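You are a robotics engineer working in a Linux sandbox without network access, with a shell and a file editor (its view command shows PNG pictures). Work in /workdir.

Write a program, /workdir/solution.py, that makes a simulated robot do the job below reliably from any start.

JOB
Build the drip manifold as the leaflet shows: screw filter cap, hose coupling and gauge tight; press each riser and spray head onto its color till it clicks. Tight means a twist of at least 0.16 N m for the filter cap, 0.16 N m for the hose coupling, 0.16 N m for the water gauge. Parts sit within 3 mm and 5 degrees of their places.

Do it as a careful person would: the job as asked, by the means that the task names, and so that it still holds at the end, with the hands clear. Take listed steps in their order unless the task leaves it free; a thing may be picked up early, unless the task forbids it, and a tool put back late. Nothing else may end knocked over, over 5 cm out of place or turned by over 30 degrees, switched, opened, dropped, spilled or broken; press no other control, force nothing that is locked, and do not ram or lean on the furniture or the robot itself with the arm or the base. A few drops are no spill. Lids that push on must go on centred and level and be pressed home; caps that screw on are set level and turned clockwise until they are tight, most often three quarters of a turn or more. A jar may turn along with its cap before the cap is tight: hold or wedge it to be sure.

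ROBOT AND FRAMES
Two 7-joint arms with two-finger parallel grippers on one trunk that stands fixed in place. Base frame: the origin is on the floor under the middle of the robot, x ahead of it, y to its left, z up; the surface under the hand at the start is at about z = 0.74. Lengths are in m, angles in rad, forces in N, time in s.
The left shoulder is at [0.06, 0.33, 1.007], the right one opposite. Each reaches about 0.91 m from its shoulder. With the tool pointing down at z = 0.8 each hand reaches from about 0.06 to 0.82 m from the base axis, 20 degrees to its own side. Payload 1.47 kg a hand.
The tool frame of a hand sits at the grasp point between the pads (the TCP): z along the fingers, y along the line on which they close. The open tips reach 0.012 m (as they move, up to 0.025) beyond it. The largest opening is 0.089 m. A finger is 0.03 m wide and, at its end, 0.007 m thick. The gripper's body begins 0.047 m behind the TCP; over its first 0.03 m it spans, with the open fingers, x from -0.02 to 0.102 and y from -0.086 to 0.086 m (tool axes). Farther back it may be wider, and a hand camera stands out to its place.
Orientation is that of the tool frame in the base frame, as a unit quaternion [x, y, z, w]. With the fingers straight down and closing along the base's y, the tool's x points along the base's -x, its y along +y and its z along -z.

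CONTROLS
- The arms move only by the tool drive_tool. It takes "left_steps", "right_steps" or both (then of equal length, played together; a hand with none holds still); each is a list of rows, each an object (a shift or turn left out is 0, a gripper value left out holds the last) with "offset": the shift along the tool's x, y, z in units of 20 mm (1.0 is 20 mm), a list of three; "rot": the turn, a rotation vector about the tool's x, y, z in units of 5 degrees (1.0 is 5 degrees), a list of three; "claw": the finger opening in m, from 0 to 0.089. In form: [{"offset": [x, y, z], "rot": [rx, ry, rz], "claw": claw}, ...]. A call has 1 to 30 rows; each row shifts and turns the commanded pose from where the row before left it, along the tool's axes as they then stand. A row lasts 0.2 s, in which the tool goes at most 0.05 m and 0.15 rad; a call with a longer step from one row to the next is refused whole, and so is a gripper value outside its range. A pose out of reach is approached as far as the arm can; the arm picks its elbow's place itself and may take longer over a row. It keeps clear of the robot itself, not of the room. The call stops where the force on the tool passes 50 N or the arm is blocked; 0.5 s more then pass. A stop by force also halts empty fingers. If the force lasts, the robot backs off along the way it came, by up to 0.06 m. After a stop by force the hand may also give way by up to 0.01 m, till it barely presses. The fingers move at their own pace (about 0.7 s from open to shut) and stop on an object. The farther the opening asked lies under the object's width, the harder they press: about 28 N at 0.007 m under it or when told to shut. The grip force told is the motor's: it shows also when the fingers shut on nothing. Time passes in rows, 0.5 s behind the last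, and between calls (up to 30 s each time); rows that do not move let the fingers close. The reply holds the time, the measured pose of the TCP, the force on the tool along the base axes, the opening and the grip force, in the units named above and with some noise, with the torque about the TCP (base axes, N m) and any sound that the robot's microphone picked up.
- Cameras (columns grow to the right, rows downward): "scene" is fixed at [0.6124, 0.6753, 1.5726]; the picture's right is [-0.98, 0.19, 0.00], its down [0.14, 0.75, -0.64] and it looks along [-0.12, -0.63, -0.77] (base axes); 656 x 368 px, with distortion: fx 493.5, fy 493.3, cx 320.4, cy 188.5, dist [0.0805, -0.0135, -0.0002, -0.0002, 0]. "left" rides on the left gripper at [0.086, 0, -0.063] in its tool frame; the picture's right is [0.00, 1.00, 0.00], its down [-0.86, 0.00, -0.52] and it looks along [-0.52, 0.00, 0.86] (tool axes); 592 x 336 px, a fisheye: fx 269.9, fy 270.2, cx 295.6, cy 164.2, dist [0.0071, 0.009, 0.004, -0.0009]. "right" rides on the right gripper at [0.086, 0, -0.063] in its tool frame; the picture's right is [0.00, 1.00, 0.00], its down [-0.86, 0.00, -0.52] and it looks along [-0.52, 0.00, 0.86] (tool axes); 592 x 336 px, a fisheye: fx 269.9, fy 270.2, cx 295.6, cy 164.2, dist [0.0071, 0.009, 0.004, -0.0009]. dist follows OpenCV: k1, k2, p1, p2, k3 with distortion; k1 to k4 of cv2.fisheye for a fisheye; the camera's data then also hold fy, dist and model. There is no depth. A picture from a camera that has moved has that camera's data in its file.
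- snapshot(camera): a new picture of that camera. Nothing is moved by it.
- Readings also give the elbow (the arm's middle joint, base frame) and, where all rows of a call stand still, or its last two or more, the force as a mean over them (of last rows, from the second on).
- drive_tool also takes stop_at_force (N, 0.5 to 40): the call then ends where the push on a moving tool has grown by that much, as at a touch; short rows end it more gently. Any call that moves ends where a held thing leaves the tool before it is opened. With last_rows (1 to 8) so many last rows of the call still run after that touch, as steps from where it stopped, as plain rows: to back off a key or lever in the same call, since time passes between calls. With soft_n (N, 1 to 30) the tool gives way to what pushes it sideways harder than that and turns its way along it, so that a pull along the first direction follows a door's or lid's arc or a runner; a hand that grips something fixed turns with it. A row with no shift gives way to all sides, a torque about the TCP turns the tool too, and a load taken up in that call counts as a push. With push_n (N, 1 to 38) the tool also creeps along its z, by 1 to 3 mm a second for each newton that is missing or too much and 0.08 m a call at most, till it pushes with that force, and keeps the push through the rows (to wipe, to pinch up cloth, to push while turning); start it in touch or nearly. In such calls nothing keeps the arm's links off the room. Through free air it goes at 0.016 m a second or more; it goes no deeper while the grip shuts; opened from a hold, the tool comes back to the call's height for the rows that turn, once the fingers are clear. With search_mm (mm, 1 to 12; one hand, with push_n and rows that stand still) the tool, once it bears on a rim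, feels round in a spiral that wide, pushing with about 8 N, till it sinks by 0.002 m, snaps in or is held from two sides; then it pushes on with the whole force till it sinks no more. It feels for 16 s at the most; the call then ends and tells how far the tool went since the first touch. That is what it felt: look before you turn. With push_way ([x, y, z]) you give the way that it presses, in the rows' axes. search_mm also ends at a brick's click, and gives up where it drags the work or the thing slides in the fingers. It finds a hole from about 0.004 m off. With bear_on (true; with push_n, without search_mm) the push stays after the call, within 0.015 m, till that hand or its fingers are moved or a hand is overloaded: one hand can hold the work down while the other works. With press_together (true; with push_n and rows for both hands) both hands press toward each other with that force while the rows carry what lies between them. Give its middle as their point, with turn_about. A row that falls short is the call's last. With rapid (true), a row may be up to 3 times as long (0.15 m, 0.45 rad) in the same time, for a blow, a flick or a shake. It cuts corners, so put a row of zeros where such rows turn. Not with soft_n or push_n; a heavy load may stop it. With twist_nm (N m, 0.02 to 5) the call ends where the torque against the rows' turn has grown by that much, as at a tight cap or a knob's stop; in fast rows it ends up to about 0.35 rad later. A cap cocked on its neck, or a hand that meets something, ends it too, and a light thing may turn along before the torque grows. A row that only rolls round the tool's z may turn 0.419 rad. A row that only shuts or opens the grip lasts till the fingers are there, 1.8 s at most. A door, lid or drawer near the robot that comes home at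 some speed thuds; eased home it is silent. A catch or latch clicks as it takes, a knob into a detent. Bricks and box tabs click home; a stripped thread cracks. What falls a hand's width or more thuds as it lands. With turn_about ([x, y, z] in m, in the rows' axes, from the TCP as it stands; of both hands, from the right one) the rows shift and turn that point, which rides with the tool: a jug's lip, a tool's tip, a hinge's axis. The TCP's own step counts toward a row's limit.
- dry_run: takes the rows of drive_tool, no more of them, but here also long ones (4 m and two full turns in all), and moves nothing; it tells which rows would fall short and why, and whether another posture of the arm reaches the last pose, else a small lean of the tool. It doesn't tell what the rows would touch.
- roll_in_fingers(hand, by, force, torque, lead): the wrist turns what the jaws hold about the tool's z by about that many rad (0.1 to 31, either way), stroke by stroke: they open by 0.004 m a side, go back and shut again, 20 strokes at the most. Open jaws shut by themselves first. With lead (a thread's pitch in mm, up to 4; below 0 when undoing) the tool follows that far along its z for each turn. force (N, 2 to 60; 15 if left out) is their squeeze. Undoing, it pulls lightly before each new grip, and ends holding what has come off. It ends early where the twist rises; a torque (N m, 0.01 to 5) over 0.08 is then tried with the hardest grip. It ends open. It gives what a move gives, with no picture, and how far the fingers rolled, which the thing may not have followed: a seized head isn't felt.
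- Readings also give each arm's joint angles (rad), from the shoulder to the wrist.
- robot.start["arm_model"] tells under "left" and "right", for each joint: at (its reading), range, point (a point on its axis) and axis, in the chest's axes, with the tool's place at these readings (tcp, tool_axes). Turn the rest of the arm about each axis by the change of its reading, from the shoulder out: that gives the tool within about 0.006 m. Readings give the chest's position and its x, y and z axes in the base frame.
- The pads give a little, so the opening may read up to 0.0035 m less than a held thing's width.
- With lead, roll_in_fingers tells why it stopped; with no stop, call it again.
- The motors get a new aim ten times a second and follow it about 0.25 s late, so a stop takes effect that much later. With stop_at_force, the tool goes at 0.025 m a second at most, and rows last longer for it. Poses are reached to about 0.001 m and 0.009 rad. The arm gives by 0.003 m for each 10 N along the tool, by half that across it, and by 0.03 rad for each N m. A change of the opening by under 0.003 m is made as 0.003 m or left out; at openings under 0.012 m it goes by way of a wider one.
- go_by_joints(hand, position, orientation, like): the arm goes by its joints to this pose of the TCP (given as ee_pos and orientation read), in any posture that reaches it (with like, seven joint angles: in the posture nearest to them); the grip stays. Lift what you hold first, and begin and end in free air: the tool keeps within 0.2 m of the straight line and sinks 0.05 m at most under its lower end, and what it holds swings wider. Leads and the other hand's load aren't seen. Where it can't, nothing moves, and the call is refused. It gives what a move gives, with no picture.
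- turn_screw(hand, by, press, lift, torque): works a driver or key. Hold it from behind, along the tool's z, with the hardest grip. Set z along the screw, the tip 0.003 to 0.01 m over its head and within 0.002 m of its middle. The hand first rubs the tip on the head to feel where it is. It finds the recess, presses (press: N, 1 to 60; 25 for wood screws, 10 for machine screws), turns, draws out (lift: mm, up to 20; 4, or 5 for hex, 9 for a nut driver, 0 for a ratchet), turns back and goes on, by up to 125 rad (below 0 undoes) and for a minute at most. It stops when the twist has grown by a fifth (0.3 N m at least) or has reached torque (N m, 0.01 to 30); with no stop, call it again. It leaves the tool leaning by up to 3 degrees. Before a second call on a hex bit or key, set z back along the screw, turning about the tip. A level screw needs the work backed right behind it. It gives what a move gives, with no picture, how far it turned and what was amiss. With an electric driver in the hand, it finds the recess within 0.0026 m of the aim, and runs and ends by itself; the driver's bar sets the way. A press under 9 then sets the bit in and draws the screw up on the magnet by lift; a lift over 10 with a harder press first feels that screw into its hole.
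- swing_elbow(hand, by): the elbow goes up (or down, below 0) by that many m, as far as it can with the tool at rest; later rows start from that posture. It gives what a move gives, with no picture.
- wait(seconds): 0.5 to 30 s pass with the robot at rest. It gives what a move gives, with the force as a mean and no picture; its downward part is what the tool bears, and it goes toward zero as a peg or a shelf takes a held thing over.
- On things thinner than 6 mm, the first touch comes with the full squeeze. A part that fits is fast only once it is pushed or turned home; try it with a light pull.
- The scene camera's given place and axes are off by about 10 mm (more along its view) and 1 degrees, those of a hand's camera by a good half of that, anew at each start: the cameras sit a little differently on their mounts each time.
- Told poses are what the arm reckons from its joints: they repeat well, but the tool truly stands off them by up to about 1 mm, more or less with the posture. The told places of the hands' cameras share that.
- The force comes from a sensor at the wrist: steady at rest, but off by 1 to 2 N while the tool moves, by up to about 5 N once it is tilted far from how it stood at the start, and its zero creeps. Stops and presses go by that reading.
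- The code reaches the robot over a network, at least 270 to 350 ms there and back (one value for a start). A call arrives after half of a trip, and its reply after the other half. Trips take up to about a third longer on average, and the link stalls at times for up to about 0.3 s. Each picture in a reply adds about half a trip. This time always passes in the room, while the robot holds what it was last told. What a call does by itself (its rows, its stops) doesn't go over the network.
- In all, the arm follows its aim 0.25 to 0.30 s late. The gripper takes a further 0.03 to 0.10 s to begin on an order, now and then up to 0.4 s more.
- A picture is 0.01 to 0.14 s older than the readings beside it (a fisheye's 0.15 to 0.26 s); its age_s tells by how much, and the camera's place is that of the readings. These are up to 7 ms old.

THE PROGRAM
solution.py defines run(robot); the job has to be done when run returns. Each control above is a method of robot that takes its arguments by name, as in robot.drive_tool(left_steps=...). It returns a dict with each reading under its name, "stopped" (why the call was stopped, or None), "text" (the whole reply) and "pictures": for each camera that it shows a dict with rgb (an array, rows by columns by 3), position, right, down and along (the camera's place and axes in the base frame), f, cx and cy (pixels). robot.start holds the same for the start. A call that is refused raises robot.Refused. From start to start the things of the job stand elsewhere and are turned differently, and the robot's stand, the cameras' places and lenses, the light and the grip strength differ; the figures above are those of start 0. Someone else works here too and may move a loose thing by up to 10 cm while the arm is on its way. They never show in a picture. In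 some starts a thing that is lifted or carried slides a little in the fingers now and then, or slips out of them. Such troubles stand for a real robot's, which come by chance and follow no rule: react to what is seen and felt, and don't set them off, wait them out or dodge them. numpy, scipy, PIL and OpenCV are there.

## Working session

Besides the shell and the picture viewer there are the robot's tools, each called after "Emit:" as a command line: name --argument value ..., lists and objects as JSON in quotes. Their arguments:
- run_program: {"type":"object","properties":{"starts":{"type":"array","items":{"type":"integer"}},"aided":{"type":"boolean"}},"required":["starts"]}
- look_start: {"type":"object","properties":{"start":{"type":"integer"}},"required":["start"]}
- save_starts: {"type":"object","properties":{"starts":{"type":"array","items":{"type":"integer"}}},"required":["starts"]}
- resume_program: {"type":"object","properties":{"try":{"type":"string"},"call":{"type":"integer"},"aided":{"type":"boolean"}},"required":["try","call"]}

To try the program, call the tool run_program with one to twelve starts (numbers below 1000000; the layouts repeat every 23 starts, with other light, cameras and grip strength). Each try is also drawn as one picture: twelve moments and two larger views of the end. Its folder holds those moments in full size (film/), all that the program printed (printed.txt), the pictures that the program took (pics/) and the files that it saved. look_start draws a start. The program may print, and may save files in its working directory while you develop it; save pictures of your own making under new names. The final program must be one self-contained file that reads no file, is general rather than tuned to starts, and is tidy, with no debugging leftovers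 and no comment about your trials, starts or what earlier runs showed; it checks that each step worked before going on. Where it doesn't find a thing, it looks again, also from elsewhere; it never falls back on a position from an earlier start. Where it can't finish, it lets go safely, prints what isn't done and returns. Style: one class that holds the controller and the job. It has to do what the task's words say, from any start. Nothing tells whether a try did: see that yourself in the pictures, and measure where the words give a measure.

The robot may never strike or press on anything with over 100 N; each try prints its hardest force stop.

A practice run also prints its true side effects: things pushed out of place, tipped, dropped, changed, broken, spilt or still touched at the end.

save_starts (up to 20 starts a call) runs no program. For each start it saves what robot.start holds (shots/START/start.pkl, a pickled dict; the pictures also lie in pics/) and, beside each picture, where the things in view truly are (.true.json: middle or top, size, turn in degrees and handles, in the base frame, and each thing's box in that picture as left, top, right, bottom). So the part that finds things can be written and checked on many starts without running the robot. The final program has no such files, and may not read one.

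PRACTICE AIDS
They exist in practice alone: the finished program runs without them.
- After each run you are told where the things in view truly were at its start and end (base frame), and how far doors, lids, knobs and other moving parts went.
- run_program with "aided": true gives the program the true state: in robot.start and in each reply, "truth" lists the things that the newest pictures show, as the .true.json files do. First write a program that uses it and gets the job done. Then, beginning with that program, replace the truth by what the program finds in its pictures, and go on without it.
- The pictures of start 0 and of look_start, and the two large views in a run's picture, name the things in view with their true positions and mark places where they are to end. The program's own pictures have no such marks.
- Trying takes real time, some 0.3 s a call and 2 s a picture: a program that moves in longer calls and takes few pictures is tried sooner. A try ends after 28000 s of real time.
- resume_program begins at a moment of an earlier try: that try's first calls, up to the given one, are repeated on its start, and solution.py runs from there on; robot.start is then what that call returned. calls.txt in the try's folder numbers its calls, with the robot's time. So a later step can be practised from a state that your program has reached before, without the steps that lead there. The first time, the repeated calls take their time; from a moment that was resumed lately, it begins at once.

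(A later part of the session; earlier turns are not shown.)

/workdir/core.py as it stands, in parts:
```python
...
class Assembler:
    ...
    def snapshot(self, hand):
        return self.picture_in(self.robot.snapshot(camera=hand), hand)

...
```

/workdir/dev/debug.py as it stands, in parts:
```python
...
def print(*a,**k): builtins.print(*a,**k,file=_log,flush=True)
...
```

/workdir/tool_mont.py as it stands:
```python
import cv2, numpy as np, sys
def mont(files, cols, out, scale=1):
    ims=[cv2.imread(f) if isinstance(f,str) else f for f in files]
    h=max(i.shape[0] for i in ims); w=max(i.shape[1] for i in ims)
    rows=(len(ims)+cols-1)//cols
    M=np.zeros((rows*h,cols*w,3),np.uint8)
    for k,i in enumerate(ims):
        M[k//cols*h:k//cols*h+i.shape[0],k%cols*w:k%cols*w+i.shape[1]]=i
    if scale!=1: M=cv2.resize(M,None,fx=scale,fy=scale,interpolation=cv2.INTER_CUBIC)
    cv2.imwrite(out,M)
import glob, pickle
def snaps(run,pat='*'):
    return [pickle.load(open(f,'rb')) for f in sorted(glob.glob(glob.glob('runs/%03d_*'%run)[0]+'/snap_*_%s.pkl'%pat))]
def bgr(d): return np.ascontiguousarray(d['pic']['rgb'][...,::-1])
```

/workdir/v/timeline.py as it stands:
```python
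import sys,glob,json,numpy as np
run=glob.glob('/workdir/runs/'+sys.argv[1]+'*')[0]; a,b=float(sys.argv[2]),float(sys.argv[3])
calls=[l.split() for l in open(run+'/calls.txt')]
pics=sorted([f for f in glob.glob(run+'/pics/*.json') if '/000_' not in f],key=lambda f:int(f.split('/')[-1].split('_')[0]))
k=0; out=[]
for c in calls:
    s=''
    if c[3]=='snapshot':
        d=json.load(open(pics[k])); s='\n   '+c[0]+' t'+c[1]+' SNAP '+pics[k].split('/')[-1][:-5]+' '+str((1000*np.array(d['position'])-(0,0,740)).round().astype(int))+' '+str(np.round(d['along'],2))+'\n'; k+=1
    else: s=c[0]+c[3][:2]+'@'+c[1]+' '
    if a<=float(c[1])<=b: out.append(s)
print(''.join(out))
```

```bash
cd /workdir && cat > v/fs.py <<'EOF'
import sys,glob
run=glob.glob('/workdir/runs/'+sys.argv[1]+'*')[0]
calls=[l.split() for l in open(run+'/calls.txt')]
t=0; line=''
for c in calls:
    d=float(c[1])-t; t=float(c[1])
    if c[3]=='snapshot':
        if line.count(' ')>7: print(line)
        line=f'{c[0]}@{t:.0f}: '
    else: line+=('d' if c[3]=='dry_run' else '')+f'{d:.1f} '
print(line)
EOF
python3 v/fs.py 072_start293 | tail -22; echo; python3 v/fs.py 072_start294 | tail -22; cat dev/debug.py | head -80
```

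```text
100@196: 2.3 1.9 1.3 5.7 1.3 4.6 1.3 1.9 1.3 6.1 1.3 4.5 1.3 2.0 1.3 4.6 1.3 4.5 1.3 1.8 1.3 4.5 1.3 4.5 1.3 1.9 1.3 5.0 1.1 1.1 1.1 1.4 1.7 1.6 d0.5 5.0 
160@327: 2.3 1.3 1.3 6.5 1.3 4.5 1.3 1.3 1.3 7.3 1.3 4.5 1.3 1.3 1.3 6.9 1.3 4.5 1.3 1.3 1.4 7.3 1.3 4.5 1.3 1.5 1.3 4.3 1.1 1.1 1.1 1.3 1.7 d0.8 2.7 1.3 
220@454: 2.4 1.8 1.3 5.7 1.3 4.5 1.3 1.9 1.3 7.7 1.3 4.5 1.3 1.3 1.3 6.5 1.3 4.5 1.3 1.9 1.3 4.9 1.3 4.5 1.3 1.8 1.3 5.9 1.1 1.1 1.1 1.3 1.7 d0.6 4.8 2.1 d0.5 7.1 1.4 
283@596: 1.8 2.7 1.3 1.3 1.3 1.3 1.3 1.3 1.3 1.3 1.3 1.3 1.9 d0.7 3.7 1.5 
322@652: 1.8 2.7 1.3 1.3 1.3 1.3 1.3 1.4 1.7 d0.7 2.9 1.3 
358@704: 1.7 2.7 1.3 1.4 1.3 1.3 1.3 1.3 1.7 d0.7 1.9 1.5 
394@754: 1.8 2.7 1.3 1.3 1.3 1.3 1.3 1.4 1.7 d0.6 7.0 1.3 d0.5 4.4 
434@824: 1.8 2.6 1.3 1.3 1.3 1.3 1.3 1.3 1.3 1.4 1.2 1.9 d0.6 4.7 d0.6 5.8 1.3 
477@903: 1.8 2.6 1.3 1.3 1.3 1.3 1.3 1.3 1.3 1.3 1.3 1.3 1.9 d0.7 4.7 d0.5 5.1 1.5 
514@966: 2.0 1.7 d0.6 7.0 1.8 d0.5 4.5 1.5 
523@986: 1.8 2.8 1.5 d1.7 4.5 d0.5 4.7 1.3 
537@1013: 1.7 d3.0 2.1 d0.7 3.7 1.3 3.0 1.3 1.7 d0.8 4.1 
573@1076: 1.9 2.7 1.3 1.3 1.3 1.3 1.3 1.3 1.3 1.7 d0.5 6.5 

98@183: 2.2 1.8 1.2 4.5 1.2 4.5 1.3 1.8 1.2 4.5 1.2 4.4 1.3 1.8 1.2 5.3 1.2 4.7 1.2 1.8 1.3 6.0 1.3 4.8 1.2 1.8 1.2 4.6 1.0 1.1 1.0 1.2 1.7 1.5 d0.5 2.6 
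158@306: 2.3 1.2 1.2 7.3 1.2 4.5 1.3 1.2 1.3 6.0 1.3 4.5 1.2 1.3 1.2 7.0 1.3 4.4 1.3 1.2 1.2 6.5 1.2 4.6 1.2 1.2 1.3 4.9 1.1 1.0 1.2 1.7 d0.8 2.6 1.2 
217@431: 2.3 1.7 1.3 4.9 1.2 4.5 1.2 1.8 1.2 6.9 1.2 4.4 1.3 1.7 1.3 5.2 1.7 4.5 1.2 1.7 1.3 4.4 1.3 4.4 1.3 1.7 1.3 3.8 1.1 1.1 1.2 1.6 d0.6 4.8 1.9 d0.4 3.6 
278@562: 1.7 2.8 1.2 1.3 1.2 1.3 1.3 1.2 1.2 1.7 d0.6 4.4 1.4 
314@614: 1.7 2.6 1.3 1.2 1.3 1.2 1.3 1.2 1.2 1.7 d0.7 4.2 1.3 
350@665: 1.7 2.7 1.3 1.2 1.3 1.2 1.3 1.2 1.3 1.6 d0.7 2.0 1.5 
386@712: 1.7 2.6 1.3 1.2 1.3 1.2 1.3 1.2 1.2 1.2 1.3 1.2 2.0 d0.7 6.8 1.5 1.4 
429@785: 1.7 2.6 1.3 1.3 1.2 1.2 1.3 1.2 1.2 1.3 1.2 1.8 d0.7 6.9 1.3 d0.4 3.0 
472@862: 1.7 2.5 1.3 1.3 1.2 1.3 1.2 1.3 1.2 1.3 1.2 1.4 1.8 d0.7 2.3 1.3 
546@981: 1.7 2.5 1.2 1.3 1.2 1.2 1.2 1.3 1.2 1.2 1.3 1.3 1.2 1.2 1.9 d0.5 6.4 


# ======== development only
import resource, builtins, time, pickle, traceback
_log=open('log.txt','w')
def print(*a,**k): builtins.print(*a,**k,file=_log,flush=True)
np.set_printoptions(linewidth=220,suppress=True,precision=2)
_R=Record(n=0,A=None,T={},part=None)
def _c(t): return (1000*(np.array(t['centre'])-TABLE)).round(1)
def _d(a,b):
    m=inverse(a)@b; return np.r_[place_of(m),np.degrees(turn_of(m))]
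def _wrap(name,fmt):
    f=globals()[name]
    def g(*a,**k):
        r=f(*a,**k); print('     ',name,*fmt(a,r)); return r
    globals()[name]=g
_wrap('search',lambda a,r:(a[0].name,'%.2f'%r[0],None if r[1] is None else (middle_of(a[0],r[1]),r[1][:3,2])))
_wrap('confirm',lambda a,r:('%.2f'%r[0],middle_of(a[0],r[1]),'moved',middle_of(a[0],r[1])-middle_of(a[0],a[1]),'axis',r[1][:3,2],round(a[1][:3,2]@r[1][:3,2],3)))
_wrap('refit',lambda a,r:('%.2f'%r[0],_d(a[1],r[1])[[0,1,2,5]],'at',r[1][:2,3],'%.2f'%np.degrees(turn_of(r[1])[2])))
_rh=refit_hold
def refit_hold(*a): r=_rh(*a); _R.H.append(r); return r
class Proxy:
    def __init__(s,r): s.r=r; s.start=r.start; s.Refused=r.Refused
    def __getattr__(s,name):
        def f(**k):
            _R.n+=1; r=getattr(s.r,name)(**k)
            if name=='dry_run' and 'fall short' in r['text']: print(_R.n,'dry_run',r['text'][:400].replace('\n',' '))
            elif name=='snapshot':
                T={t['name']:t for t in r.get('truth',())}; _R.T.update(T); _R.now=T; m=T.get('drip manifold'); t=_R.part and T.get(_R.part.name)
                print(_R.n,'snapshot',k['camera'],*(['TRUE man',_c(m)[:2],m['yaw']] if m else []),*(['TRUE part',_c(t),t['yaw'],t['tilt']] if t else []))
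            elif name!='dry_run':
                h=k.get('hand') or [x for x in HANDS if x+'_steps' in k][0]
                extra=[l for l in r['text'].split('\n') if l and not l.startswith(('left','right','chest','time','stops so far'))]
                print(_R.n,h[0],len(k.get(h+'_steps',())),{a:(round(b,2) if isinstance(b,float) else b) for a,b in k.items() if 'steps' not in a and a not in('push_way','soft_n')} or '','t',r['time'],(1000*(r[h+'_ee_pos']-TABLE)).round(1),'F',np.array(r[h+'_wrist_force']),'T',np.array(r[h+'_torque']),'w %.1f'%(1000*r[h+'_width']),'q',np.array(r[h+'_joint angles']) if len(k.get(h+'_steps',()))>8 else r[h+'_joint angles'][6],extra or '')
            return r
        return f
class Debug(Assembler):
    def advance(s,part):
        _R.part=part
        print('==',part.name,part.state,'call',_R.n,'t',s.state['time'],'cpu %.0f'%time.process_time())
        pickle.dump({k:v for k,v in vars(s).items() if k not in('robot','state','table','room','clutter','survey','fit','close_ups')},open('state_%03d.pkl'%_R.n,'wb'))
        return Assembler.advance(s,part)
    def locate(s,P,G):
        r=Assembler.locate(s,P,G); print('      calibrate',r,len(P),r and place_of(s.manifold),*(_d(np.eye(4),m) for m in s.mounts.values())); return r
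    def survey(s):
        Assembler.survey(s); print('      told mounts',*(np.median(v,0)*[[1],[57.3]] for v in s.told_mounts.values())); pickle.dump((np.packbits(s.table),np.packbits(s.clutter>0)),open('maps.pkl','wb'))
    def snapshot(s,hand):
        p=Assembler.snapshot(s,hand)
        pickle.dump(dict(opening=s.opening(hand),tool=p.tool,camera=p.camera,manifold=s.manifold,held=s.held and (s.held.part.name,s.held.hold),parts={q.name:(q.state,q.at) for q in s.parts}),open('snap_%03d.pkl'%_R.n,'wb'))
        return p
    def check_hold(s,p):
        h=s.held; part=h.part; old=h.hold; _R.H=[]; Assembler.check_hold(s,p); t=_R.now.get(part.name)
        print('      hold',np.array([e[0] for e in _R.H]),middle_of(part,h.hold)-middle_of(part,old),'%.1f'%np.degrees(turn_of(h.hold@inverse(old)))[1],'SLID' if len(_R.H)>4 else '',*(['true-old',apply(inverse(p.tool),_c(t)[None])[0]-middle_of(part,old),'tilt %.0f'%np.degrees(np.arccos(min(1,(p.tool@old)[2,2]))),t['tilt']] if t else []))
    def choose_pick(s,part):
        w=Assembler.choose_pick(s,part); w and print('   pick',w.hand,'width',w.width,round(w.opening-w.width),'slant',round(np.degrees(np.arctan2(w.hold[0,2],-w.hold[2,2]))),'direct',w.direct,'clutter',w.clutter,'z',w.tool[:3,2],w.joints); return w
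    def choose_stroke(s,part):
        w=Assembler.choose_stroke(s,part); print('   stroke',w.hand,'slant',round(np.degrees(np.arctan2(w.hold[0,2],-w.hold[2,2]))),'angle %.2f'%w.angle,w.joints); return w
    def choose_place(s,maps):
        r=Assembler.choose_place(s,maps); print('   place',middle_of(s.held.part,r[0]),r[0][:3,2],'z',r[1][:3,2]); return r
    def push_down(s,hand,force,bias):
        Assembler.push_down(s,hand,force,bias)
        if s.held: p=s.held.part; print('      foot',place_of(inverse(s.over_port(p,p.rim))@pose(s.foot())),'tilt %.1f'%np.degrees(np.arccos(min(1,(s.tool(hand)@s.held.hold)[2,2]))))
def run(robot):
    _R.A=A=Debug(Proxy(robot))
    try:
        if RESUME:
            vars(A).update(pickle.load(open(RESUME+'/state_%03d.pkl'%CALL,'rb'))); t,c=pickle.load(open(RESUME+'/maps.pkl','rb')); _R.n=CALL
            for old,new in zip(A.parts,kit()): vars(old).update({k:v for k,v in vars(new).items() if k not in('state','at','known')})
            A.table=np.unpackbits(t)[:SPOTS[...,0].size].reshape(SPOTS.shape[:2])>0; A.clutter=np.int16(55)*np.unpackbits(c).reshape(MAP_SIZE); A.room=room_to_roll(A.table,A.fixtures); A.survey=lambda:pickle.dump((t,c),open('maps.pkl','wb'))
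            pass
        A.build()
    except Exception: print(traceback.format_exc())
    print('END t',A.state['time'],'cpu %.0f'%time.process_time(),'rss',resource.getrusage(0).ru_maxrss//1024)
    builtins.print(''.join(l for l in open('log.txt') if l.startswith(('Giving','Not done','The mani','END','Traceback')))[-300:])
```

```bash
cd /workdir && cmp solution.py runs/072_start290/solution.py && echo same
```

```text
same
```

Emit:
run_program --starts '[302,303,304,305,306,307,308,309,310,311,312]'

```text
start 302: the program ran to its end; ended at 1074 s after 553 calls; force stops 0; side effects: none; picture: runs/074_start302/film.png
truly, at the start (base frame, m): drip manifold middle [0.599, -0.044, 0.78], turned -90.0 degrees; filter screen middle [0.561, 0.215, 0.763], turned 60.0 degrees; filter cap middle [0.666, 0.287, 0.754], turned 108.0 degrees; hose coupling middle [0.504, 0.292, 0.753], turned 138.0 degrees; water gauge middle [0.41, 0.149, 0.759], turned -114.0 degrees; red riser middle [0.448, -0.336, 0.748], turned -151.0 degrees; red spray head middle [0.43, 0.088, 0.748], turned -85.0 degrees; yellow riser middle [0.681, -0.292, 0.787], turned -80.0 degrees; yellow spray head middle [0.487, -0.134, 0.748], turned 54.0 degrees; green riser middle [0.521, -0.32, 0.795], turned -80.0 degrees; green spray head middle [0.768, -0.365, 0.748], turned -19.0 degrees; blue riser middle [0.628, -0.301, 0.802], turned -80.0 degrees; blue spray head middle [0.481, 0.011, 0.748], turned -137.0 degrees; gauge block middle [0.505, 0.07, 0.748], turned -90.0 degrees; riser block middle [0.601, -0.306, 0.749], turned -80.0 degrees; thumb nut middle [0.49, 0.413, 0.747], turned -90.0 degrees
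truly, at the end (base frame, m): drip manifold middle [0.597, -0.041, 0.78], turned -90.0 degrees; filter cap middle [0.597, 0.044, 0.824], turned 72.0 degrees; hose coupling middle [0.597, 0.109, 0.822], turned 83.0 degrees; water gauge middle [0.597, -0.026, 0.813], turned -176.0 degrees; red riser middle [0.597, -0.081, 0.823], turned 153.0 degrees; red spray head middle [0.597, -0.081, 0.858], turned 165.0 degrees; yellow riser middle [0.598, -0.118, 0.831], turned -69.0 degrees; yellow spray head middle [0.598, -0.118, 0.873], turned -165.0 degrees; green riser middle [0.598, -0.155, 0.838], turned -4.0 degrees; blue riser middle [0.598, -0.192, 0.846], turned -65.0 degrees; end cap middle [0.47, 0.5, 0.747], turned -90.0 degrees; thumb nut middle [0.49, 0.413, 0.747], turned -90.0 degrees; shaft bridge middle [0.475, 0.695, 0.745], turned -90.0 degrees
The manifold is built.

start 303: the program ran to its end; ended at 1109 s after 591 calls; force stops 0; side effects: none; picture: runs/074_start303/film.png
truly, at the start (base frame, m): drip manifold middle [0.679, -0.089, 0.78], turned -89.0 degrees; filter screen middle [0.527, 0.16, 0.763], turned 108.0 degrees; filter cap middle [0.593, 0.163, 0.754], turned 1.0 degrees; hose coupling middle [0.576, -0.168, 0.753], turned -101.0 degrees; water gauge middle [0.552, -0.095, 0.759], turned -32.0 degrees; red riser middle [0.518, -0.203, 0.748], turned 151.0 degrees; red spray head middle [0.588, -0.266, 0.748], turned 108.0 degrees; yellow riser middle [0.692, -0.34, 0.787], turned -87.0 degrees; yellow spray head middle [0.604, 0.219, 0.748], turned -120.0 degrees; green riser middle [0.53, -0.347, 0.795], turned -87.0 degrees; green spray head middle [0.733, -0.416, 0.748], turned -15.0 degrees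; blue riser middle [0.638, -0.342, 0.802], turned -87.0 degrees; blue spray head middle [0.677, 0.145, 0.748], turned -33.0 degrees; gauge block middle [0.555, 0.02, 0.748], turned -90.0 degrees; riser block middle [0.611, -0.343, 0.749], turned -87.0 degrees; thumb nut middle [0.54, 0.363, 0.747], turned -90.0 degrees
truly, at the end (base frame, m): drip manifold middle [0.68, -0.088, 0.78], turned -89.0 degrees; filter cap middle [0.678, -0.003, 0.824], turned -3.0 degrees; hose coupling middle [0.676, 0.062, 0.822], turned 178.0 degrees; water gauge middle [0.679, -0.073, 0.813], turned 14.0 degrees; red riser middle [0.681, -0.128, 0.823], turned 169.0 degrees; red spray head middle [0.681, -0.128, 0.858], turned 151.0 degrees; yellow riser middle [0.681, -0.165, 0.831], turned -74.0 degrees; yellow spray head middle [0.681, -0.165, 0.873], turned -179.0 degrees; green riser middle [0.682, -0.202, 0.838], turned -31.0 degrees; green spray head middle [0.682, -0.202, 0.888], turned 166.0 degrees; blue riser middle [0.683, -0.239, 0.846], turned -62.0 degrees; blue spray head middle [0.683, -0.239, 0.903], turned -179.0 degrees; thumb nut middle [0.54, 0.363, 0.747], turned -90.0 degrees
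Setback: the filter screen is not where it was.
The manifold is built.

start 304: the program ran to its end; ended at 1064 s after 560 calls; force stops 0; side effects: none; picture: runs/074_start304/film.png
truly, at the start (base frame, m): drip manifold middle [0.639, 0.129, 0.78], turned -91.0 degrees; filter screen middle [0.535, 0.14, 0.763], turned 92.0 degrees; filter cap middle [0.479, 0.374, 0.754], turned -48.0 degrees; hose coupling middle [0.478, 0.301, 0.753], turned 69.0 degrees; water gauge middle [0.673, 0.365, 0.759], turned 167.0 degrees; red riser middle [0.751, -0.191, 0.748], turned -106.0 degrees; red spray head middle [0.529, 0.041, 0.748], turned 67.0 degrees; yellow riser middle [0.651, -0.147, 0.787], turned -90.0 degrees; yellow spray head middle [0.527, -0.071, 0.748], turned 26.0 degrees; green riser middle [0.489, -0.147, 0.795], turned -90.0 degrees; green spray head middle [0.463, 0.098, 0.748], turned -8.0 degrees; blue riser middle [0.597, -0.147, 0.802], turned -90.0 degrees; blue spray head middle [0.717, -0.144, 0.748], turned -96.0 degrees; gauge block middle [0.505, 0.22, 0.748], turned -90.0 degrees; manifold leaflet middle [0.799, 0.115, 0.873], turned -90.0 degrees
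truly, at the end (base frame, m): drip manifold middle [0.637, 0.129, 0.78], turned -91.0 degrees; filter cap middle [0.639, 0.214, 0.824], turned -98.0 degrees; hose coupling middle [0.64, 0.279, 0.822], turned 109.0 degrees; water gauge middle [0.638, 0.144, 0.813], turned 144.0 degrees; red riser middle [0.637, 0.089, 0.823], turned 149.0 degrees; red spray head middle [0.637, 0.089, 0.858], turned 164.0 degrees; yellow riser middle [0.636, 0.052, 0.831], turned -61.0 degrees; yellow spray head middle [0.636, 0.052, 0.873], turned -166.0 degrees; green riser middle [0.635, 0.015, 0.838], turned -33.0 degrees; green spray head middle [0.635, 0.015, 0.888], turned -165.0 degrees; blue riser middle [0.635, -0.022, 0.846], turned -51.0 degrees; blue spray head middle [0.635, -0.022, 0.903], turned 164.0 degrees; thumb nut middle [0.49, 0.563, 0.747], turned -90.0 degrees; end cap middle [0.47, 0.65, 0.747], turned -90.0 degrees; thumb nut middle [0.56, 0.583, 0.747], turned -90.0 degrees
Setback: the filter screen is not where it was.
The manifold is built.

start 305: the program ran to its end; ended at 1051 s after 596 calls; force stops 0; side effects: none; picture: runs/074_start305/film.png
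truly, at the start (base frame, m): drip manifold middle [0.632, -0.035, 0.78], turned -90.0 degrees; filter screen middle [0.581, 0.256, 0.763], turned -107.0 degrees; filter cap middle [0.758, 0.28, 0.754], turned -127.0 degrees; hose coupling middle [0.419, 0.031, 0.753], turned -23.0 degrees; water gauge middle [0.525, 0.065, 0.759], turned -76.0 degrees; red riser middle [0.48, -0.205, 0.748], turned 166.0 degrees; red spray head middle [0.472, -0.021, 0.748], turned -146.0 degrees; yellow riser middle [0.647, -0.313, 0.787], turned -92.0 degrees; yellow spray head middle [0.438, -0.221, 0.748], turned 91.0 degrees; green riser middle [0.485, -0.309, 0.795], turned -92.0 degrees; green spray head middle [0.522, -0.125, 0.748], turned -39.0 degrees; blue riser middle [0.593, -0.312, 0.802], turned -92.0 degrees; blue spray head middle [0.749, -0.349, 0.748], turned 154.0 degrees; gauge block middle [0.49, 0.052, 0.748], turned -62.0 degrees; riser block middle [0.566, -0.311, 0.749], turned -92.0 degrees; manifold leaflet middle [0.794, -0.029, 0.873], turned -89.0 degrees
truly, at the end (base frame, m): drip manifold middle [0.632, -0.034, 0.78], turned -90.0 degrees; filter cap middle [0.632, 0.051, 0.824], turned -151.0 degrees; hose coupling middle [0.632, 0.116, 0.822], turned 116.0 degrees; water gauge middle [0.632, -0.019, 0.813], turned -16.0 degrees; red riser middle [0.631, -0.074, 0.823], turned 179.0 degrees; red spray head middle [0.631, -0.074, 0.858], turned 172.0 degrees; yellow riser middle [0.631, -0.111, 0.831], turned -92.0 degrees; yellow spray head middle [0.631, -0.111, 0.873], turned 165.0 degrees; green riser middle [0.631, -0.148, 0.838], turned -33.0 degrees; green spray head middle [0.631, -0.148, 0.888], turned 90.0 degrees; blue riser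 middle [0.631, -0.185, 0.846], turned -61.0 degrees; blue spray head middle [0.631, -0.185, 0.903], turned -91.0 degrees; end cap middle [0.47, 0.5, 0.747], turned -90.0 degrees; thumb nut middle [0.49, 0.413, 0.747], turned -90.0 degrees; chain sprocket middle [0.548, 0.515, 0.749], turned -90.0 degrees; thumb nut middle [0.56, 0.433, 0.747], turned -90.0 degrees
Setback: the green spray head is not where it was.
The manifold is built.

start 306: the program ran to its end; ended at 1370 s after 750 calls; force stops 0; side effects: none; picture: runs/074_start306/film.png
truly, at the start (base frame, m): drip manifold middle [0.632, -0.085, 0.78], turned -90.0 degrees; filter screen middle [0.533, 0.187, 0.763], turned 167.0 degrees; filter cap middle [0.436, -0.076, 0.754], turned -110.0 degrees; hose coupling middle [0.469, 0.145, 0.753], turned -40.0 degrees; water gauge middle [0.496, 0.262, 0.759], turned -163.0 degrees; red riser middle [0.542, -0.311, 0.748], turned -86.0 degrees; red spray head middle [0.67, 0.155, 0.748], turned -35.0 degrees; yellow riser middle [0.619, -0.367, 0.787], turned -84.0 degrees; yellow spray head middle [0.503, -0.11, 0.748], turned 75.0 degrees; green riser middle [0.458, -0.382, 0.795], turned -84.0 degrees; green spray head middle [0.682, -0.349, 0.748], turned -121.0 degrees; blue riser middle [0.566, -0.372, 0.802], turned -84.0 degrees; blue spray head middle [0.789, -0.332, 0.748], turned 67.0 degrees; riser block middle [0.539, -0.374, 0.749], turned -84.0 degrees; gauge block middle [0.505, 0.02, 0.748], turned -90.0 degrees; thumb nut middle [0.49, 0.363, 0.747], turned -90.0 degrees
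truly, at the end (base frame, m): drip manifold middle [0.632, -0.084, 0.78], turned -90.0 degrees; filter cap middle [0.633, 0.001, 0.824], turned -72.0 degrees; hose coupling middle [0.633, 0.066, 0.822], turned 83.0 degrees; water gauge middle [0.633, -0.069, 0.813], turned 178.0 degrees; red riser middle [0.632, -0.124, 0.823], turned 119.0 degrees; red spray head middle [0.632, -0.124, 0.858], turned 134.0 degrees; yellow riser middle [0.632, -0.161, 0.831], turned -100.0 degrees; yellow spray head middle [0.632, -0.161, 0.873], turned -165.0 degrees; green riser middle [0.632, -0.198, 0.838], turned -24.0 degrees; green spray head middle [0.632, -0.198, 0.888], turned 179.0 degrees; blue riser middle [0.632, -0.235, 0.846], turned -117.0 degrees; blue spray head middle [0.632, -0.235, 0.903], turned -46.0 degrees; shaft bridge middle [0.475, 0.645, 0.745], turned -90.0 degrees; riser block middle [0.538, -0.374, 0.749], turned -84.0 degrees; thumb nut middle [0.56, 0.383, 0.747], turned -90.0 degrees
Setback: the water gauge is not where it was.
Setback: the water gauge does not go onto its port.
Setback: the red riser slipped from the fingers.
Setback: the blue spray head slipped from the fingers.
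The manifold is built.

start 307: the program ran to its end; ended at 1092 s after 572 calls; force stops 0; side effects: none; picture: runs/074_start307/film.png
truly, at the start (base frame, m): drip manifold middle [0.621, 0.066, 0.78], turned -88.0 degrees; filter screen middle [0.518, -0.038, 0.763], turned -44.0 degrees; filter cap middle [0.502, 0.24, 0.754], turned -156.0 degrees; hose coupling middle [0.653, 0.324, 0.753], turned -135.0 degrees; water gauge middle [0.448, -0.119, 0.759], turned -19.0 degrees; red riser middle [0.54, 0.041, 0.748], turned 154.0 degrees; red spray head middle [0.46, 0.056, 0.748], turned 138.0 degrees; yellow riser middle [0.693, -0.293, 0.787], turned -98.0 degrees; yellow spray head middle [0.482, -0.192, 0.748], turned 116.0 degrees; green riser middle [0.533, -0.271, 0.795], turned -98.0 degrees; green spray head middle [0.532, -0.108, 0.748], turned 32.0 degrees; blue riser middle [0.64, -0.286, 0.802], turned -98.0 degrees; blue spray head middle [0.525, -0.198, 0.748], turned -150.0 degrees; gauge block middle [0.505, 0.12, 0.748], turned -90.0 degrees; thumb nut middle [0.49, 0.463, 0.747], turned -90.0 degrees; thumb nut middle [0.56, 0.483, 0.747], turned -90.0 degrees
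truly, at the end (base frame, m): drip manifold middle [0.619, 0.068, 0.78], turned -88.0 degrees; filter cap middle [0.617, 0.153, 0.824], turned -127.0 degrees; hose coupling middle [0.615, 0.218, 0.822], turned 102.0 degrees; water gauge middle [0.619, 0.083, 0.813], turned 10.0 degrees; red riser middle [0.62, 0.028, 0.823], turned -116.0 degrees; red spray head middle [0.62, 0.028, 0.858], turned 151.0 degrees; yellow riser middle [0.621, -0.009, 0.831], turned -41.0 degrees; yellow spray head middle [0.621, -0.009, 0.873], turned -164.0 degrees; green riser middle [0.622, -0.046, 0.838], turned -50.0 degrees; green spray head middle [0.622, -0.046, 0.888], turned -164.0 degrees; blue riser middle [0.623, -0.083, 0.846], turned -79.0 degrees; blue spray head middle [0.623, -0.083, 0.903], turned -179.0 degrees
The manifold is built.

start 308: the program ran to its end; ended at 1163 s after 610 calls; force stops 0; side effects: none; picture: runs/074_start308/film.png
truly, at the start (base frame, m): drip manifold middle [0.702, -0.006, 0.78], turned -92.0 degrees; filter screen middle [0.723, 0.244, 0.763], turned 81.0 degrees; filter cap middle [0.718, 0.35, 0.754], turned -179.0 degrees; hose coupling middle [0.623, 0.324, 0.753], turned -163.0 degrees; water gauge middle [0.592, 0.199, 0.759], turned -19.0 degrees; red riser middle [0.594, -0.157, 0.748], turned -102.0 degrees; red spray head middle [0.595, -0.317, 0.748], turned 70.0 degrees; yellow riser middle [0.737, -0.254, 0.787], turned -95.0 degrees; yellow spray head middle [0.59, 0.05, 0.748], turned -128.0 degrees; green riser middle [0.576, -0.239, 0.795], turned -95.0 degrees; green spray head middle [0.875, -0.268, 0.748], turned 105.0 degrees; blue riser middle [0.683, -0.249, 0.802], turned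 -95.0 degrees; blue spray head middle [0.536, 0.067, 0.748], turned 27.0 degrees; riser block middle [0.656, -0.247, 0.749], turned -95.0 degrees; gauge block middle [0.605, 0.12, 0.748], turned -90.0 degrees; manifold leaflet middle [0.868, 0.036, 0.873], turned -90.0 degrees
truly, at the end (base frame, m): drip manifold middle [0.699, -0.007, 0.78], turned -92.0 degrees; filter cap middle [0.702, 0.078, 0.824], turned 169.0 degrees; hose coupling middle [0.704, 0.143, 0.822], turned 128.0 degrees; water gauge middle [0.7, 0.008, 0.813], turned 30.0 degrees; red riser middle [0.698, -0.047, 0.823], turned -180.0 degrees; red spray head middle [0.698, -0.047, 0.858], turned 148.0 degrees; yellow riser middle [0.697, -0.084, 0.831], turned -98.0 degrees; yellow spray head middle [0.697, -0.084, 0.873], turned 178.0 degrees; green riser middle [0.696, -0.121, 0.838], turned -38.0 degrees; green spray head middle [0.696, -0.121, 0.888], turned -137.0 degrees; blue riser middle [0.694, -0.158, 0.846], turned -86.0 degrees; blue spray head middle [0.694, -0.158, 0.903], turned -76.0 degrees; end cap middle [0.57, 0.55, 0.747], turned -90.0 degrees; thumb nut middle [0.59, 0.463, 0.747], turned -90.0 degrees
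Setback: the filter cap is not where it was.
The manifold is built.

start 309: the program ran to its end; ended at 997 s after 543 calls; force stops 0; side effects: none; picture: runs/074_start309/film.png
truly, at the start (base frame, m): drip manifold middle [0.625, 0.081, 0.78], turned -89.0 degrees; filter screen middle [0.457, 0.107, 0.763], turned -37.0 degrees; filter cap middle [0.574, 0.454, 0.754], turned 112.0 degrees; hose coupling middle [0.472, 0.05, 0.753], turned 75.0 degrees; water gauge middle [0.651, 0.306, 0.759], turned 21.0 degrees; red riser middle [0.607, -0.207, 0.748], turned -114.0 degrees; red spray head middle [0.527, 0.103, 0.748], turned 49.0 degrees; yellow riser middle [0.651, -0.147, 0.787], turned -90.0 degrees; yellow spray head middle [0.536, -0.076, 0.748], turned -54.0 degrees; green riser middle [0.489, -0.147, 0.795], turned -90.0 degrees; green spray head middle [0.49, 0.305, 0.748], turned 48.0 degrees; blue riser middle [0.597, -0.147, 0.802], turned -90.0 degrees; blue spray head middle [0.534, -0.015, 0.748], turned 104.0 degrees; gauge block middle [0.505, 0.22, 0.748], turned -90.0 degrees; riser block middle [0.57, -0.147, 0.749], turned -90.0 degrees
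truly, at the end (base frame, m): drip manifold middle [0.626, 0.081, 0.78], turned -89.0 degrees; filter cap middle [0.624, 0.166, 0.824], turned 82.0 degrees; hose coupling middle [0.622, 0.231, 0.822], turned 115.0 degrees; water gauge middle [0.626, 0.096, 0.813], turned 17.0 degrees; red riser middle [0.627, 0.041, 0.823], turned -177.0 degrees; red spray head middle [0.627, 0.041, 0.858], turned -179.0 degrees; yellow riser middle [0.628, 0.004, 0.831], turned -76.0 degrees; yellow spray head middle [0.628, 0.004, 0.873], turned -163.0 degrees; green riser middle [0.629, -0.033, 0.838], turned -45.0 degrees; green spray head middle [0.629, -0.033, 0.888], turned -163.0 degrees; blue riser middle [0.63, -0.07, 0.846], turned -77.0 degrees; blue spray head middle [0.63, -0.07, 0.903], turned -148.0 degrees; thumb nut middle [0.49, 0.563, 0.747], turned -90.0 degrees; end cap middle [0.47, 0.65, 0.747], turned -90.0 degrees; thumb nut middle [0.56, 0.583, 0.747], turned -90.0 degrees
The manifold is built.

start 310: the program ran to its end; ended at 1425 s after 732 calls; force stops 0; side effects: none; picture: runs/074_start310/film.png
truly, at the start (base frame, m): drip manifold middle [0.67, -0.012, 0.78], turned -135.0 degrees; filter screen middle [0.841, 0.364, 0.763], turned -162.0 degrees; filter cap middle [0.606, 0.093, 0.754], turned 108.0 degrees; hose coupling middle [0.792, 0.216, 0.753], turned -142.0 degrees; water gauge middle [0.454, -0.045, 0.759], turned -117.0 degrees; red riser middle [0.59, -0.338, 0.748], turned -63.0 degrees; red spray head middle [0.567, -0.294, 0.748], turned -21.0 degrees; yellow riser middle [0.465, -0.199, 0.787], turned -123.0 degrees; yellow spray head middle [0.509, 0.03, 0.748], turned -125.0 degrees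; green riser middle [0.329, -0.11, 0.795], turned -123.0 degrees; green spray head middle [0.469, -0.114, 0.748], turned 169.0 degrees; blue riser middle [0.419, -0.169, 0.802], turned -123.0 degrees; blue spray head middle [0.736, 0.174, 0.748], turned -170.0 degrees; riser block middle [0.397, -0.155, 0.749], turned -123.0 degrees; manifold leaflet middle [0.781, -0.137, 0.873], turned -134.0 degrees
truly, at the end (base frame, m): drip manifold middle [0.669, -0.011, 0.78], turned -135.0 degrees; filter cap middle [0.729, 0.049, 0.824], turned 148.0 degrees; hose coupling middle [0.775, 0.095, 0.822], turned -96.0 degrees; water gauge middle [0.68, 0.0, 0.813], turned -54.0 degrees; red riser middle [0.641, -0.039, 0.823], turned 123.0 degrees; red spray head middle [0.641, -0.039, 0.858], turned 104.0 degrees; yellow riser middle [0.614, -0.065, 0.831], turned -63.0 degrees; yellow spray head middle [0.614, -0.065, 0.873], turned 135.0 degrees; green riser middle [0.588, -0.091, 0.838], turned -140.0 degrees; green spray head middle [0.588, -0.091, 0.888], turned 152.0 degrees; blue riser middle [0.562, -0.117, 0.846], turned -80.0 degrees; blue spray head middle [0.562, -0.117, 0.903], turned 180.0 degrees
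Setback: the hose coupling slipped from the fingers.
Setback: the hose coupling slipped from the fingers.
Setback: the hose coupling slipped from the fingers.
Setback: the water gauge slipped from the fingers.
The manifold is built.

start 311: the program ran to its end; ended at 1164 s after 628 calls; force stops 0; side effects: none; picture: runs/074_start311/film.png
truly, at the start (base frame, m): drip manifold middle [0.629, 0.031, 0.78], turned -90.0 degrees; filter screen middle [0.451, 0.311, 0.763], turned -107.0 degrees; filter cap middle [0.637, 0.377, 0.754], turned 19.0 degrees; hose coupling middle [0.538, 0.316, 0.753], turned -126.0 degrees; water gauge middle [0.414, 0.058, 0.759], turned 38.0 degrees; red riser middle [0.616, -0.256, 0.748], turned -108.0 degrees; red spray head middle [0.469, -0.277, 0.748], turned 9.0 degrees; yellow riser middle [0.651, -0.197, 0.787], turned -90.0 degrees; yellow spray head middle [0.523, 0.022, 0.748], turned -66.0 degrees; green riser middle [0.489, -0.197, 0.795], turned -90.0 degrees; green spray head middle [0.46, -0.053, 0.748], turned 56.0 degrees; blue riser middle [0.597, -0.197, 0.802], turned -90.0 degrees; blue spray head middle [0.52, 0.102, 0.748], turned 48.0 degrees; riser block middle [0.57, -0.197, 0.749], turned -90.0 degrees; gauge block middle [0.505, 0.17, 0.748], turned -90.0 degrees; thumb nut middle [0.49, 0.513, 0.747], turned -90.0 degrees
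truly, at the end (base frame, m): drip manifold middle [0.629, 0.033, 0.78], turned -90.0 degrees; filter cap middle [0.629, 0.118, 0.824], turned 1.0 degrees; hose coupling middle [0.629, 0.183, 0.822], turned -129.0 degrees; water gauge middle [0.629, 0.048, 0.813], turned 16.0 degrees; red riser middle [0.629, -0.007, 0.823], turned -151.0 degrees; red spray head middle [0.629, -0.007, 0.858], turned 170.0 degrees; yellow riser middle [0.628, -0.044, 0.831], turned -76.0 degrees; yellow spray head middle [0.628, -0.044, 0.873], turned -165.0 degrees; green riser middle [0.628, -0.081, 0.838], turned -120.0 degrees; green spray head middle [0.628, -0.081, 0.888], turned -165.0 degrees; blue riser middle [0.628, -0.118, 0.846], turned -91.0 degrees; blue spray head middle [0.628, -0.118, 0.903], turned -165.0 degrees; thumb nut middle [0.49, 0.513, 0.747], turned -90.0 degrees; end cap middle [0.47, 0.6, 0.747], turned -90.0 degrees; thumb nut middle [0.56, 0.533, 0.747], turned -90.0 degrees; chain sprocket middle [0.548, 0.615, 0.749], turned -90.0 degrees
Setback: the hose coupling is not on its port.
The manifold is built.

start 312: the program ran to its end; ended at 1042 s after 578 calls; force stops 0; side effects: none; picture: runs/074_start312/film.png
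truly, at the start (base frame, m): drip manifold middle [0.605, 0.001, 0.78], turned -90.0 degrees; filter screen middle [0.764, 0.319, 0.763], turned -133.0 degrees; filter cap middle [0.46, 0.218, 0.754], turned 80.0 degrees; hose coupling middle [0.612, 0.294, 0.753], turned 72.0 degrees; water gauge middle [0.637, 0.386, 0.759], turned 133.0 degrees; red riser middle [0.517, -0.145, 0.748], turned 145.0 degrees; red spray head middle [0.439, 0.036, 0.748], turned -99.0 degrees; yellow riser middle [0.623, -0.26, 0.787], turned -85.0 degrees; yellow spray head middle [0.47, -0.189, 0.748], turned 15.0 degrees; green riser middle [0.462, -0.275, 0.795], turned -85.0 degrees; green spray head middle [0.482, 0.01, 0.748], turned 5.0 degrees; blue riser middle [0.569, -0.265, 0.802], turned -85.0 degrees; blue spray head middle [0.806, -0.278, 0.748], turned -143.0 degrees; riser block middle [0.542, -0.268, 0.749], turned -85.0 degrees; gauge block middle [0.505, 0.12, 0.748], turned -90.0 degrees
truly, at the end (base frame, m): drip manifold middle [0.604, 0.001, 0.78], turned -91.0 degrees; filter cap middle [0.605, 0.086, 0.824], turned 105.0 degrees; water gauge middle [0.604, 0.016, 0.813], turned 123.0 degrees; red riser middle [0.603, -0.039, 0.823], turned -162.0 degrees; red spray head middle [0.603, -0.039, 0.858], turned 179.0 degrees; yellow riser middle [0.602, -0.076, 0.831], turned -43.0 degrees; yellow spray head middle [0.602, -0.076, 0.873], turned -166.0 degrees; green riser middle [0.602, -0.113, 0.838], turned -28.0 degrees; green spray head middle [0.602, -0.113, 0.888], turned -166.0 degrees; blue riser middle [0.601, -0.15, 0.846], turned -57.0 degrees; blue spray head middle [0.601, -0.15, 0.903], turned -105.0 degrees; end cap middle [0.47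, 0.55, 0.747], turned -90.0 degrees; thumb nut middle [0.49, 0.463, 0.747], turned -90.0 degrees; thumb nut middle [0.56, 0.483, 0.747], turned -90.0 degrees
The manifold is built.
```

```bash
cd /workdir; ls runs/074_start302/pics/*.png | tail -8 | xargs -n1 basename | tr '\n' ' '; echo; ls runs/074_start312/pics/*.png | xargs -n1 basename | tr '\n' ' '; echo; python3 v/timeline.py 074_start310 250 760 | cut -c1-220
```

```text
567_right.png 575_right.png 577_right.png 580_right.png 587_right.png 589_right.png 595_right.png 601_right.png 
000_left.png 000_right.png 000_scene.png 006_left.png 010_left.png 013_left.png 017_left.png 020_left.png 024_left.png 027_left.png 035_right.png 038_right.png 042_right.png 045_right.png 049_right.png 052_right.png 056_right.png 065_left.png 067_left.png 071_left.png 079_left.png 082_left.png 086_left.png 090_left.png 094_left.png 097_left.png 100_left.png 107_left.png 109_left.png 113_left.png 120_left.png 161_left.png 163_left.png 167_left.png 175_left.png 177_left.png 180_left.png 187_left.png 226_left.png 228_left.png 231_left.png 239_left.png 241_left.png 244_left.png 251_left.png 292_left.png 294_left.png 298_left.png 304_left.png 306_left.png 310_left.png 317_left.png 333_right.png 336_right.png 339_right.png 345_right.png 347_right.png 350_right.png 356_right.png 371_right.png 373_right.png 376_right.png 382_right.png 385_right.png 388_right.png 394_right.png 410_right.png 413_right.png 416_right.png 422_right.png 424_right.png 427_right.png 433_right.png 448_right.png 450_right.png 453_right.png 459_right.png 461_right.png 468_right.png 474_right.png 484_left.png 486_left.png 490_left.png 496_left.png 498_left.png 504_left.png 510_left.png 528_left.png 530_left.png 533_left.png 539_left.png 541_left.png 548_left.png 554_left.png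 570_right.png 572_right.png 575_right.png 590_right.png 592_right.png 595_right.png 603_right.png 605_right.png 611_right.png 617_right.png 
121dr@251.7 122dr@256.2 123dr@257.5 124dr@259.5 125dr@260.8 126dr@267.3 127dr@269.1 128dr@273.6 129dr@274.9 130dr@276.9 131dr@278.3 132dr@282.8 133dr@284.5 134dr@289.0 135dr@290.3 136dr@292.2 137dr@293.5 138dr@299.7 139d
   172 t378.9 SNAP 207_left [710 152 108] [ 0.69  0.54 -0.49]
173dr@381.9 
   174 t382.3 SNAP 209_left [709 152  69] [ 0.69  0.53 -0.5 ]
175dr@384.8 176dr@386.1 
   177 t386.4 SNAP 212_left [709 153  44] [ 0.69  0.53 -0.5 ]
178dr@388.1 179dr@389.5 180dr@391.8 181dr@393.5 182dr@394.1 183dr@396.8 
   184 t397.1 SNAP 220_left [802 144 317] [-0.1   0.17 -0.98]
185dr@405.9 186dr@410.1 187dr@411.6 
   188 t411.9 SNAP 224_left [892 261 192] [ 0. -0. -1.]
189dr@415.0 
   190 t415.3 SNAP 227_left [893 260 151] [-0.01 -0.   -1.  ]
191dr@417.7 192dr@419.0 
   193 t419.4 SNAP 230_left [893 260 128] [-0.  0. -1.]
194dr@421.1 195dr@424.8 196dr@428.9 197dr@429.4 198dr@431.6 199dr@432.9 200dr@436.1 201dr@437.5 202dr@439.4 203dr@440.2 204dr@443.8 205dr@445.5 
   206 t445.8 SNAP 244_left [748 312 108] [-0.44 -0.75 -0.49]
207dr@448.8 
   208 t449.2 SNAP 246_left [749 312  68] [-0.43 -0.75 -0.5 ]
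209dr@451.5 210dr@452.8 
   211 t453.2 SNAP 249_left [750 310  44] [-0.45 -0.74 -0.5 ]
212dr@454.9 213dr@456.3 214dr@458.2 215dr@459.9 216dr@460.4 217dr@463.2 
   218 t463.5 SNAP 257_left [768 234 307] [-0.31 -0.18 -0.93]
219dr@464.9 220dr@467.2 221dr@468.7 
   222 t469.1 SNAP 261_left [775 285 120] [-0.58 -0.57 -0.58]
223dr@472.2 
   224 t472.5 SNAP 263_left [774 284  78] [-0.58 -0.58 -0.57]
225dr@474.9 226dr@476.2 
   227 t476.6 SNAP 266_left [775 283  55] [-0.58 -0.57 -0.57]
228dr@478.5 229dr@480.1 230dr@480.7 231dr@485.6 
   232 t486.0 SNAP 271_left [718 143 307] [-0.09  0.35 -0.93]
233dr@487.7 234dr@490.7 235dr@492.2 
   236 t492.5 SNAP 276_left [768 225 126] [-0.72  0.27 -0.64]
237dr@495.6 
   238 t495.9 SNAP 278_left [768 225  86] [-0.72  0.27 -0.64]
239dr@498.3 240dr@499.6 
   241 t500.0 SNAP 281_left [769 224  61] [-0.72  0.27 -0.64]
242dr@501.6 243dr@503.3 244dr@509.0 
   245 t509.3 SNAP 285_left [741 155 199] [ 0.4  -0.71 -0.59]
246dr@511.6 
   247 t511.9 SNAP 287_left [741 156 180] [ 0.4  -0.7  -0.59]
248dr@513.6 249dr@515.7 
   250 t516.1 SNAP 291_left [742 157 173] [ 0.4  -0.71 -0.59]
251dr@517.6 252dr@519.4 253dr@520.2 254dr@527.2 255dr@529.0 
   256 t529.3 SNAP 297_left [827 132 208] [-0.23 -0.15 -0.96]
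257dr@531.7 258dr@533.0 259dr@534.4 260dr@538.3 261dr@539.6 262dr@543.1 263dr@544.4 264dr@545.7 265dr@547.1 266dr@550.6 267dr@552.4 268dr@556.0 269dr@557.3 270dr@558.6 271dr@559.9 272dr@563.4 273dr@564.7 274dr@568.2 275d
   351 t729.9 SNAP 398_left [532  -8 167] [-0.47 -0.22 -0.85]
352dr@733.0 
   353 t733.4 SNAP 400_left [532  -7 126] [-0.47 -0.22 -0.85]
354dr@735.8 355dr@737.7 
   356 t738.1 SNAP 403_left [531  -8 104] [-0.46 -0.22 -0.86]
357dr@739.8 358dr@740.7 359dr@743.8 360dr@745.5 361dr@746.0 362dr@747.7 
   363 t748.1 SNAP 411_left [631  47 307] [-0.31 -0.18 -0.93]
364dr@750.8 365dr@753.1 366dr@754.6 
   367 t755.0 SNAP 415_left [629 -28 167] [-0.51  0.09 -0.86]
368dr@758.1 
   369 t758.5 SNAP 417_left [628 -29 126] [-0.51  0.08 -0.86]
```

```bash
cd /workdir && cat > v/m2.py <<'EOF'
import sys,glob
from tool_mont import mont
F=[]
for a in sys.argv[2:]:
    r,k=a.split(':'); F.append(glob.glob(f'/workdir/runs/{r}*/pics/{int(k):03d}_*.png')[0])
mont(F,int(sys.argv[1]),'/workdir/v/m.png',0.7)
EOF
./py v/m2.py 3 074_start302:595 074_start302:601 074_start312:251 074_start312:317 074_start312:356 074_start312:510 074_start310:212 074_start310:220 074_start310:230 074_start310:257 074_start310:271 074_start310:411
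```

```text
(no output)
```

View /workdir/v/m.png

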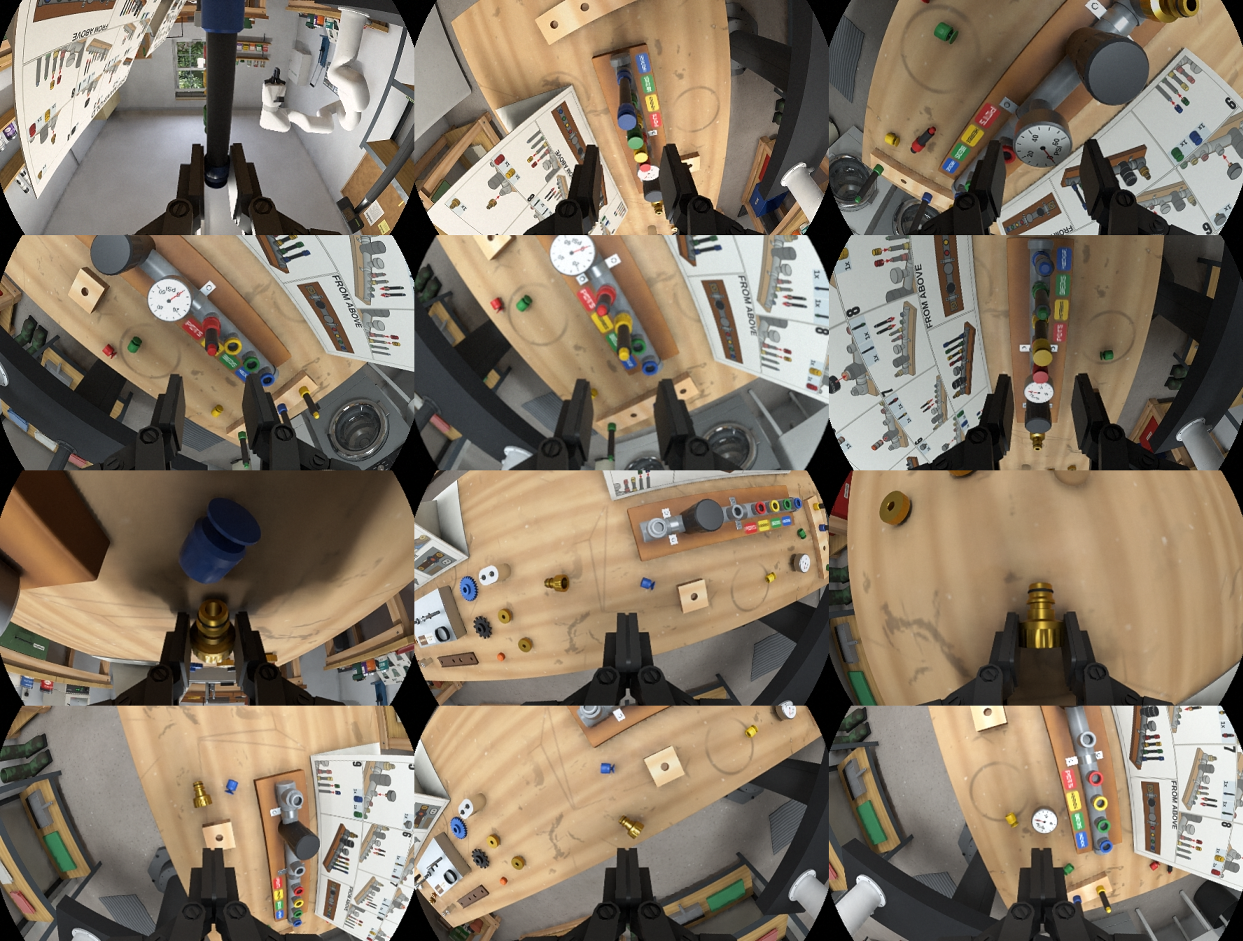

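```bash
cd /workdir && tail -4 runs/074_start302/calls.txt; tail -4 runs/074_start312/calls.txt; cat > solution.py <<'EOF'
def run(robot):
    r = robot.drive_tool(right_steps=[{'offset': [0, 0, -1.5], 'claw': 0.08}] * 5 + [{}])
    print(r['right_ee_pos'])
    robot.snapshot(camera='scene')
    robot.snapshot(camera='right')
EOF
```

```text
550 1065.7 s drive_tool
551 1067.2 s drive_tool
552 1067.7 s dry_run
553 1074.2 s drive_tool
575 1034.0 s drive_tool
576 1035.6 s drive_tool
577 1036.1 s dry_run
578 1041.5 s drive_tool
```

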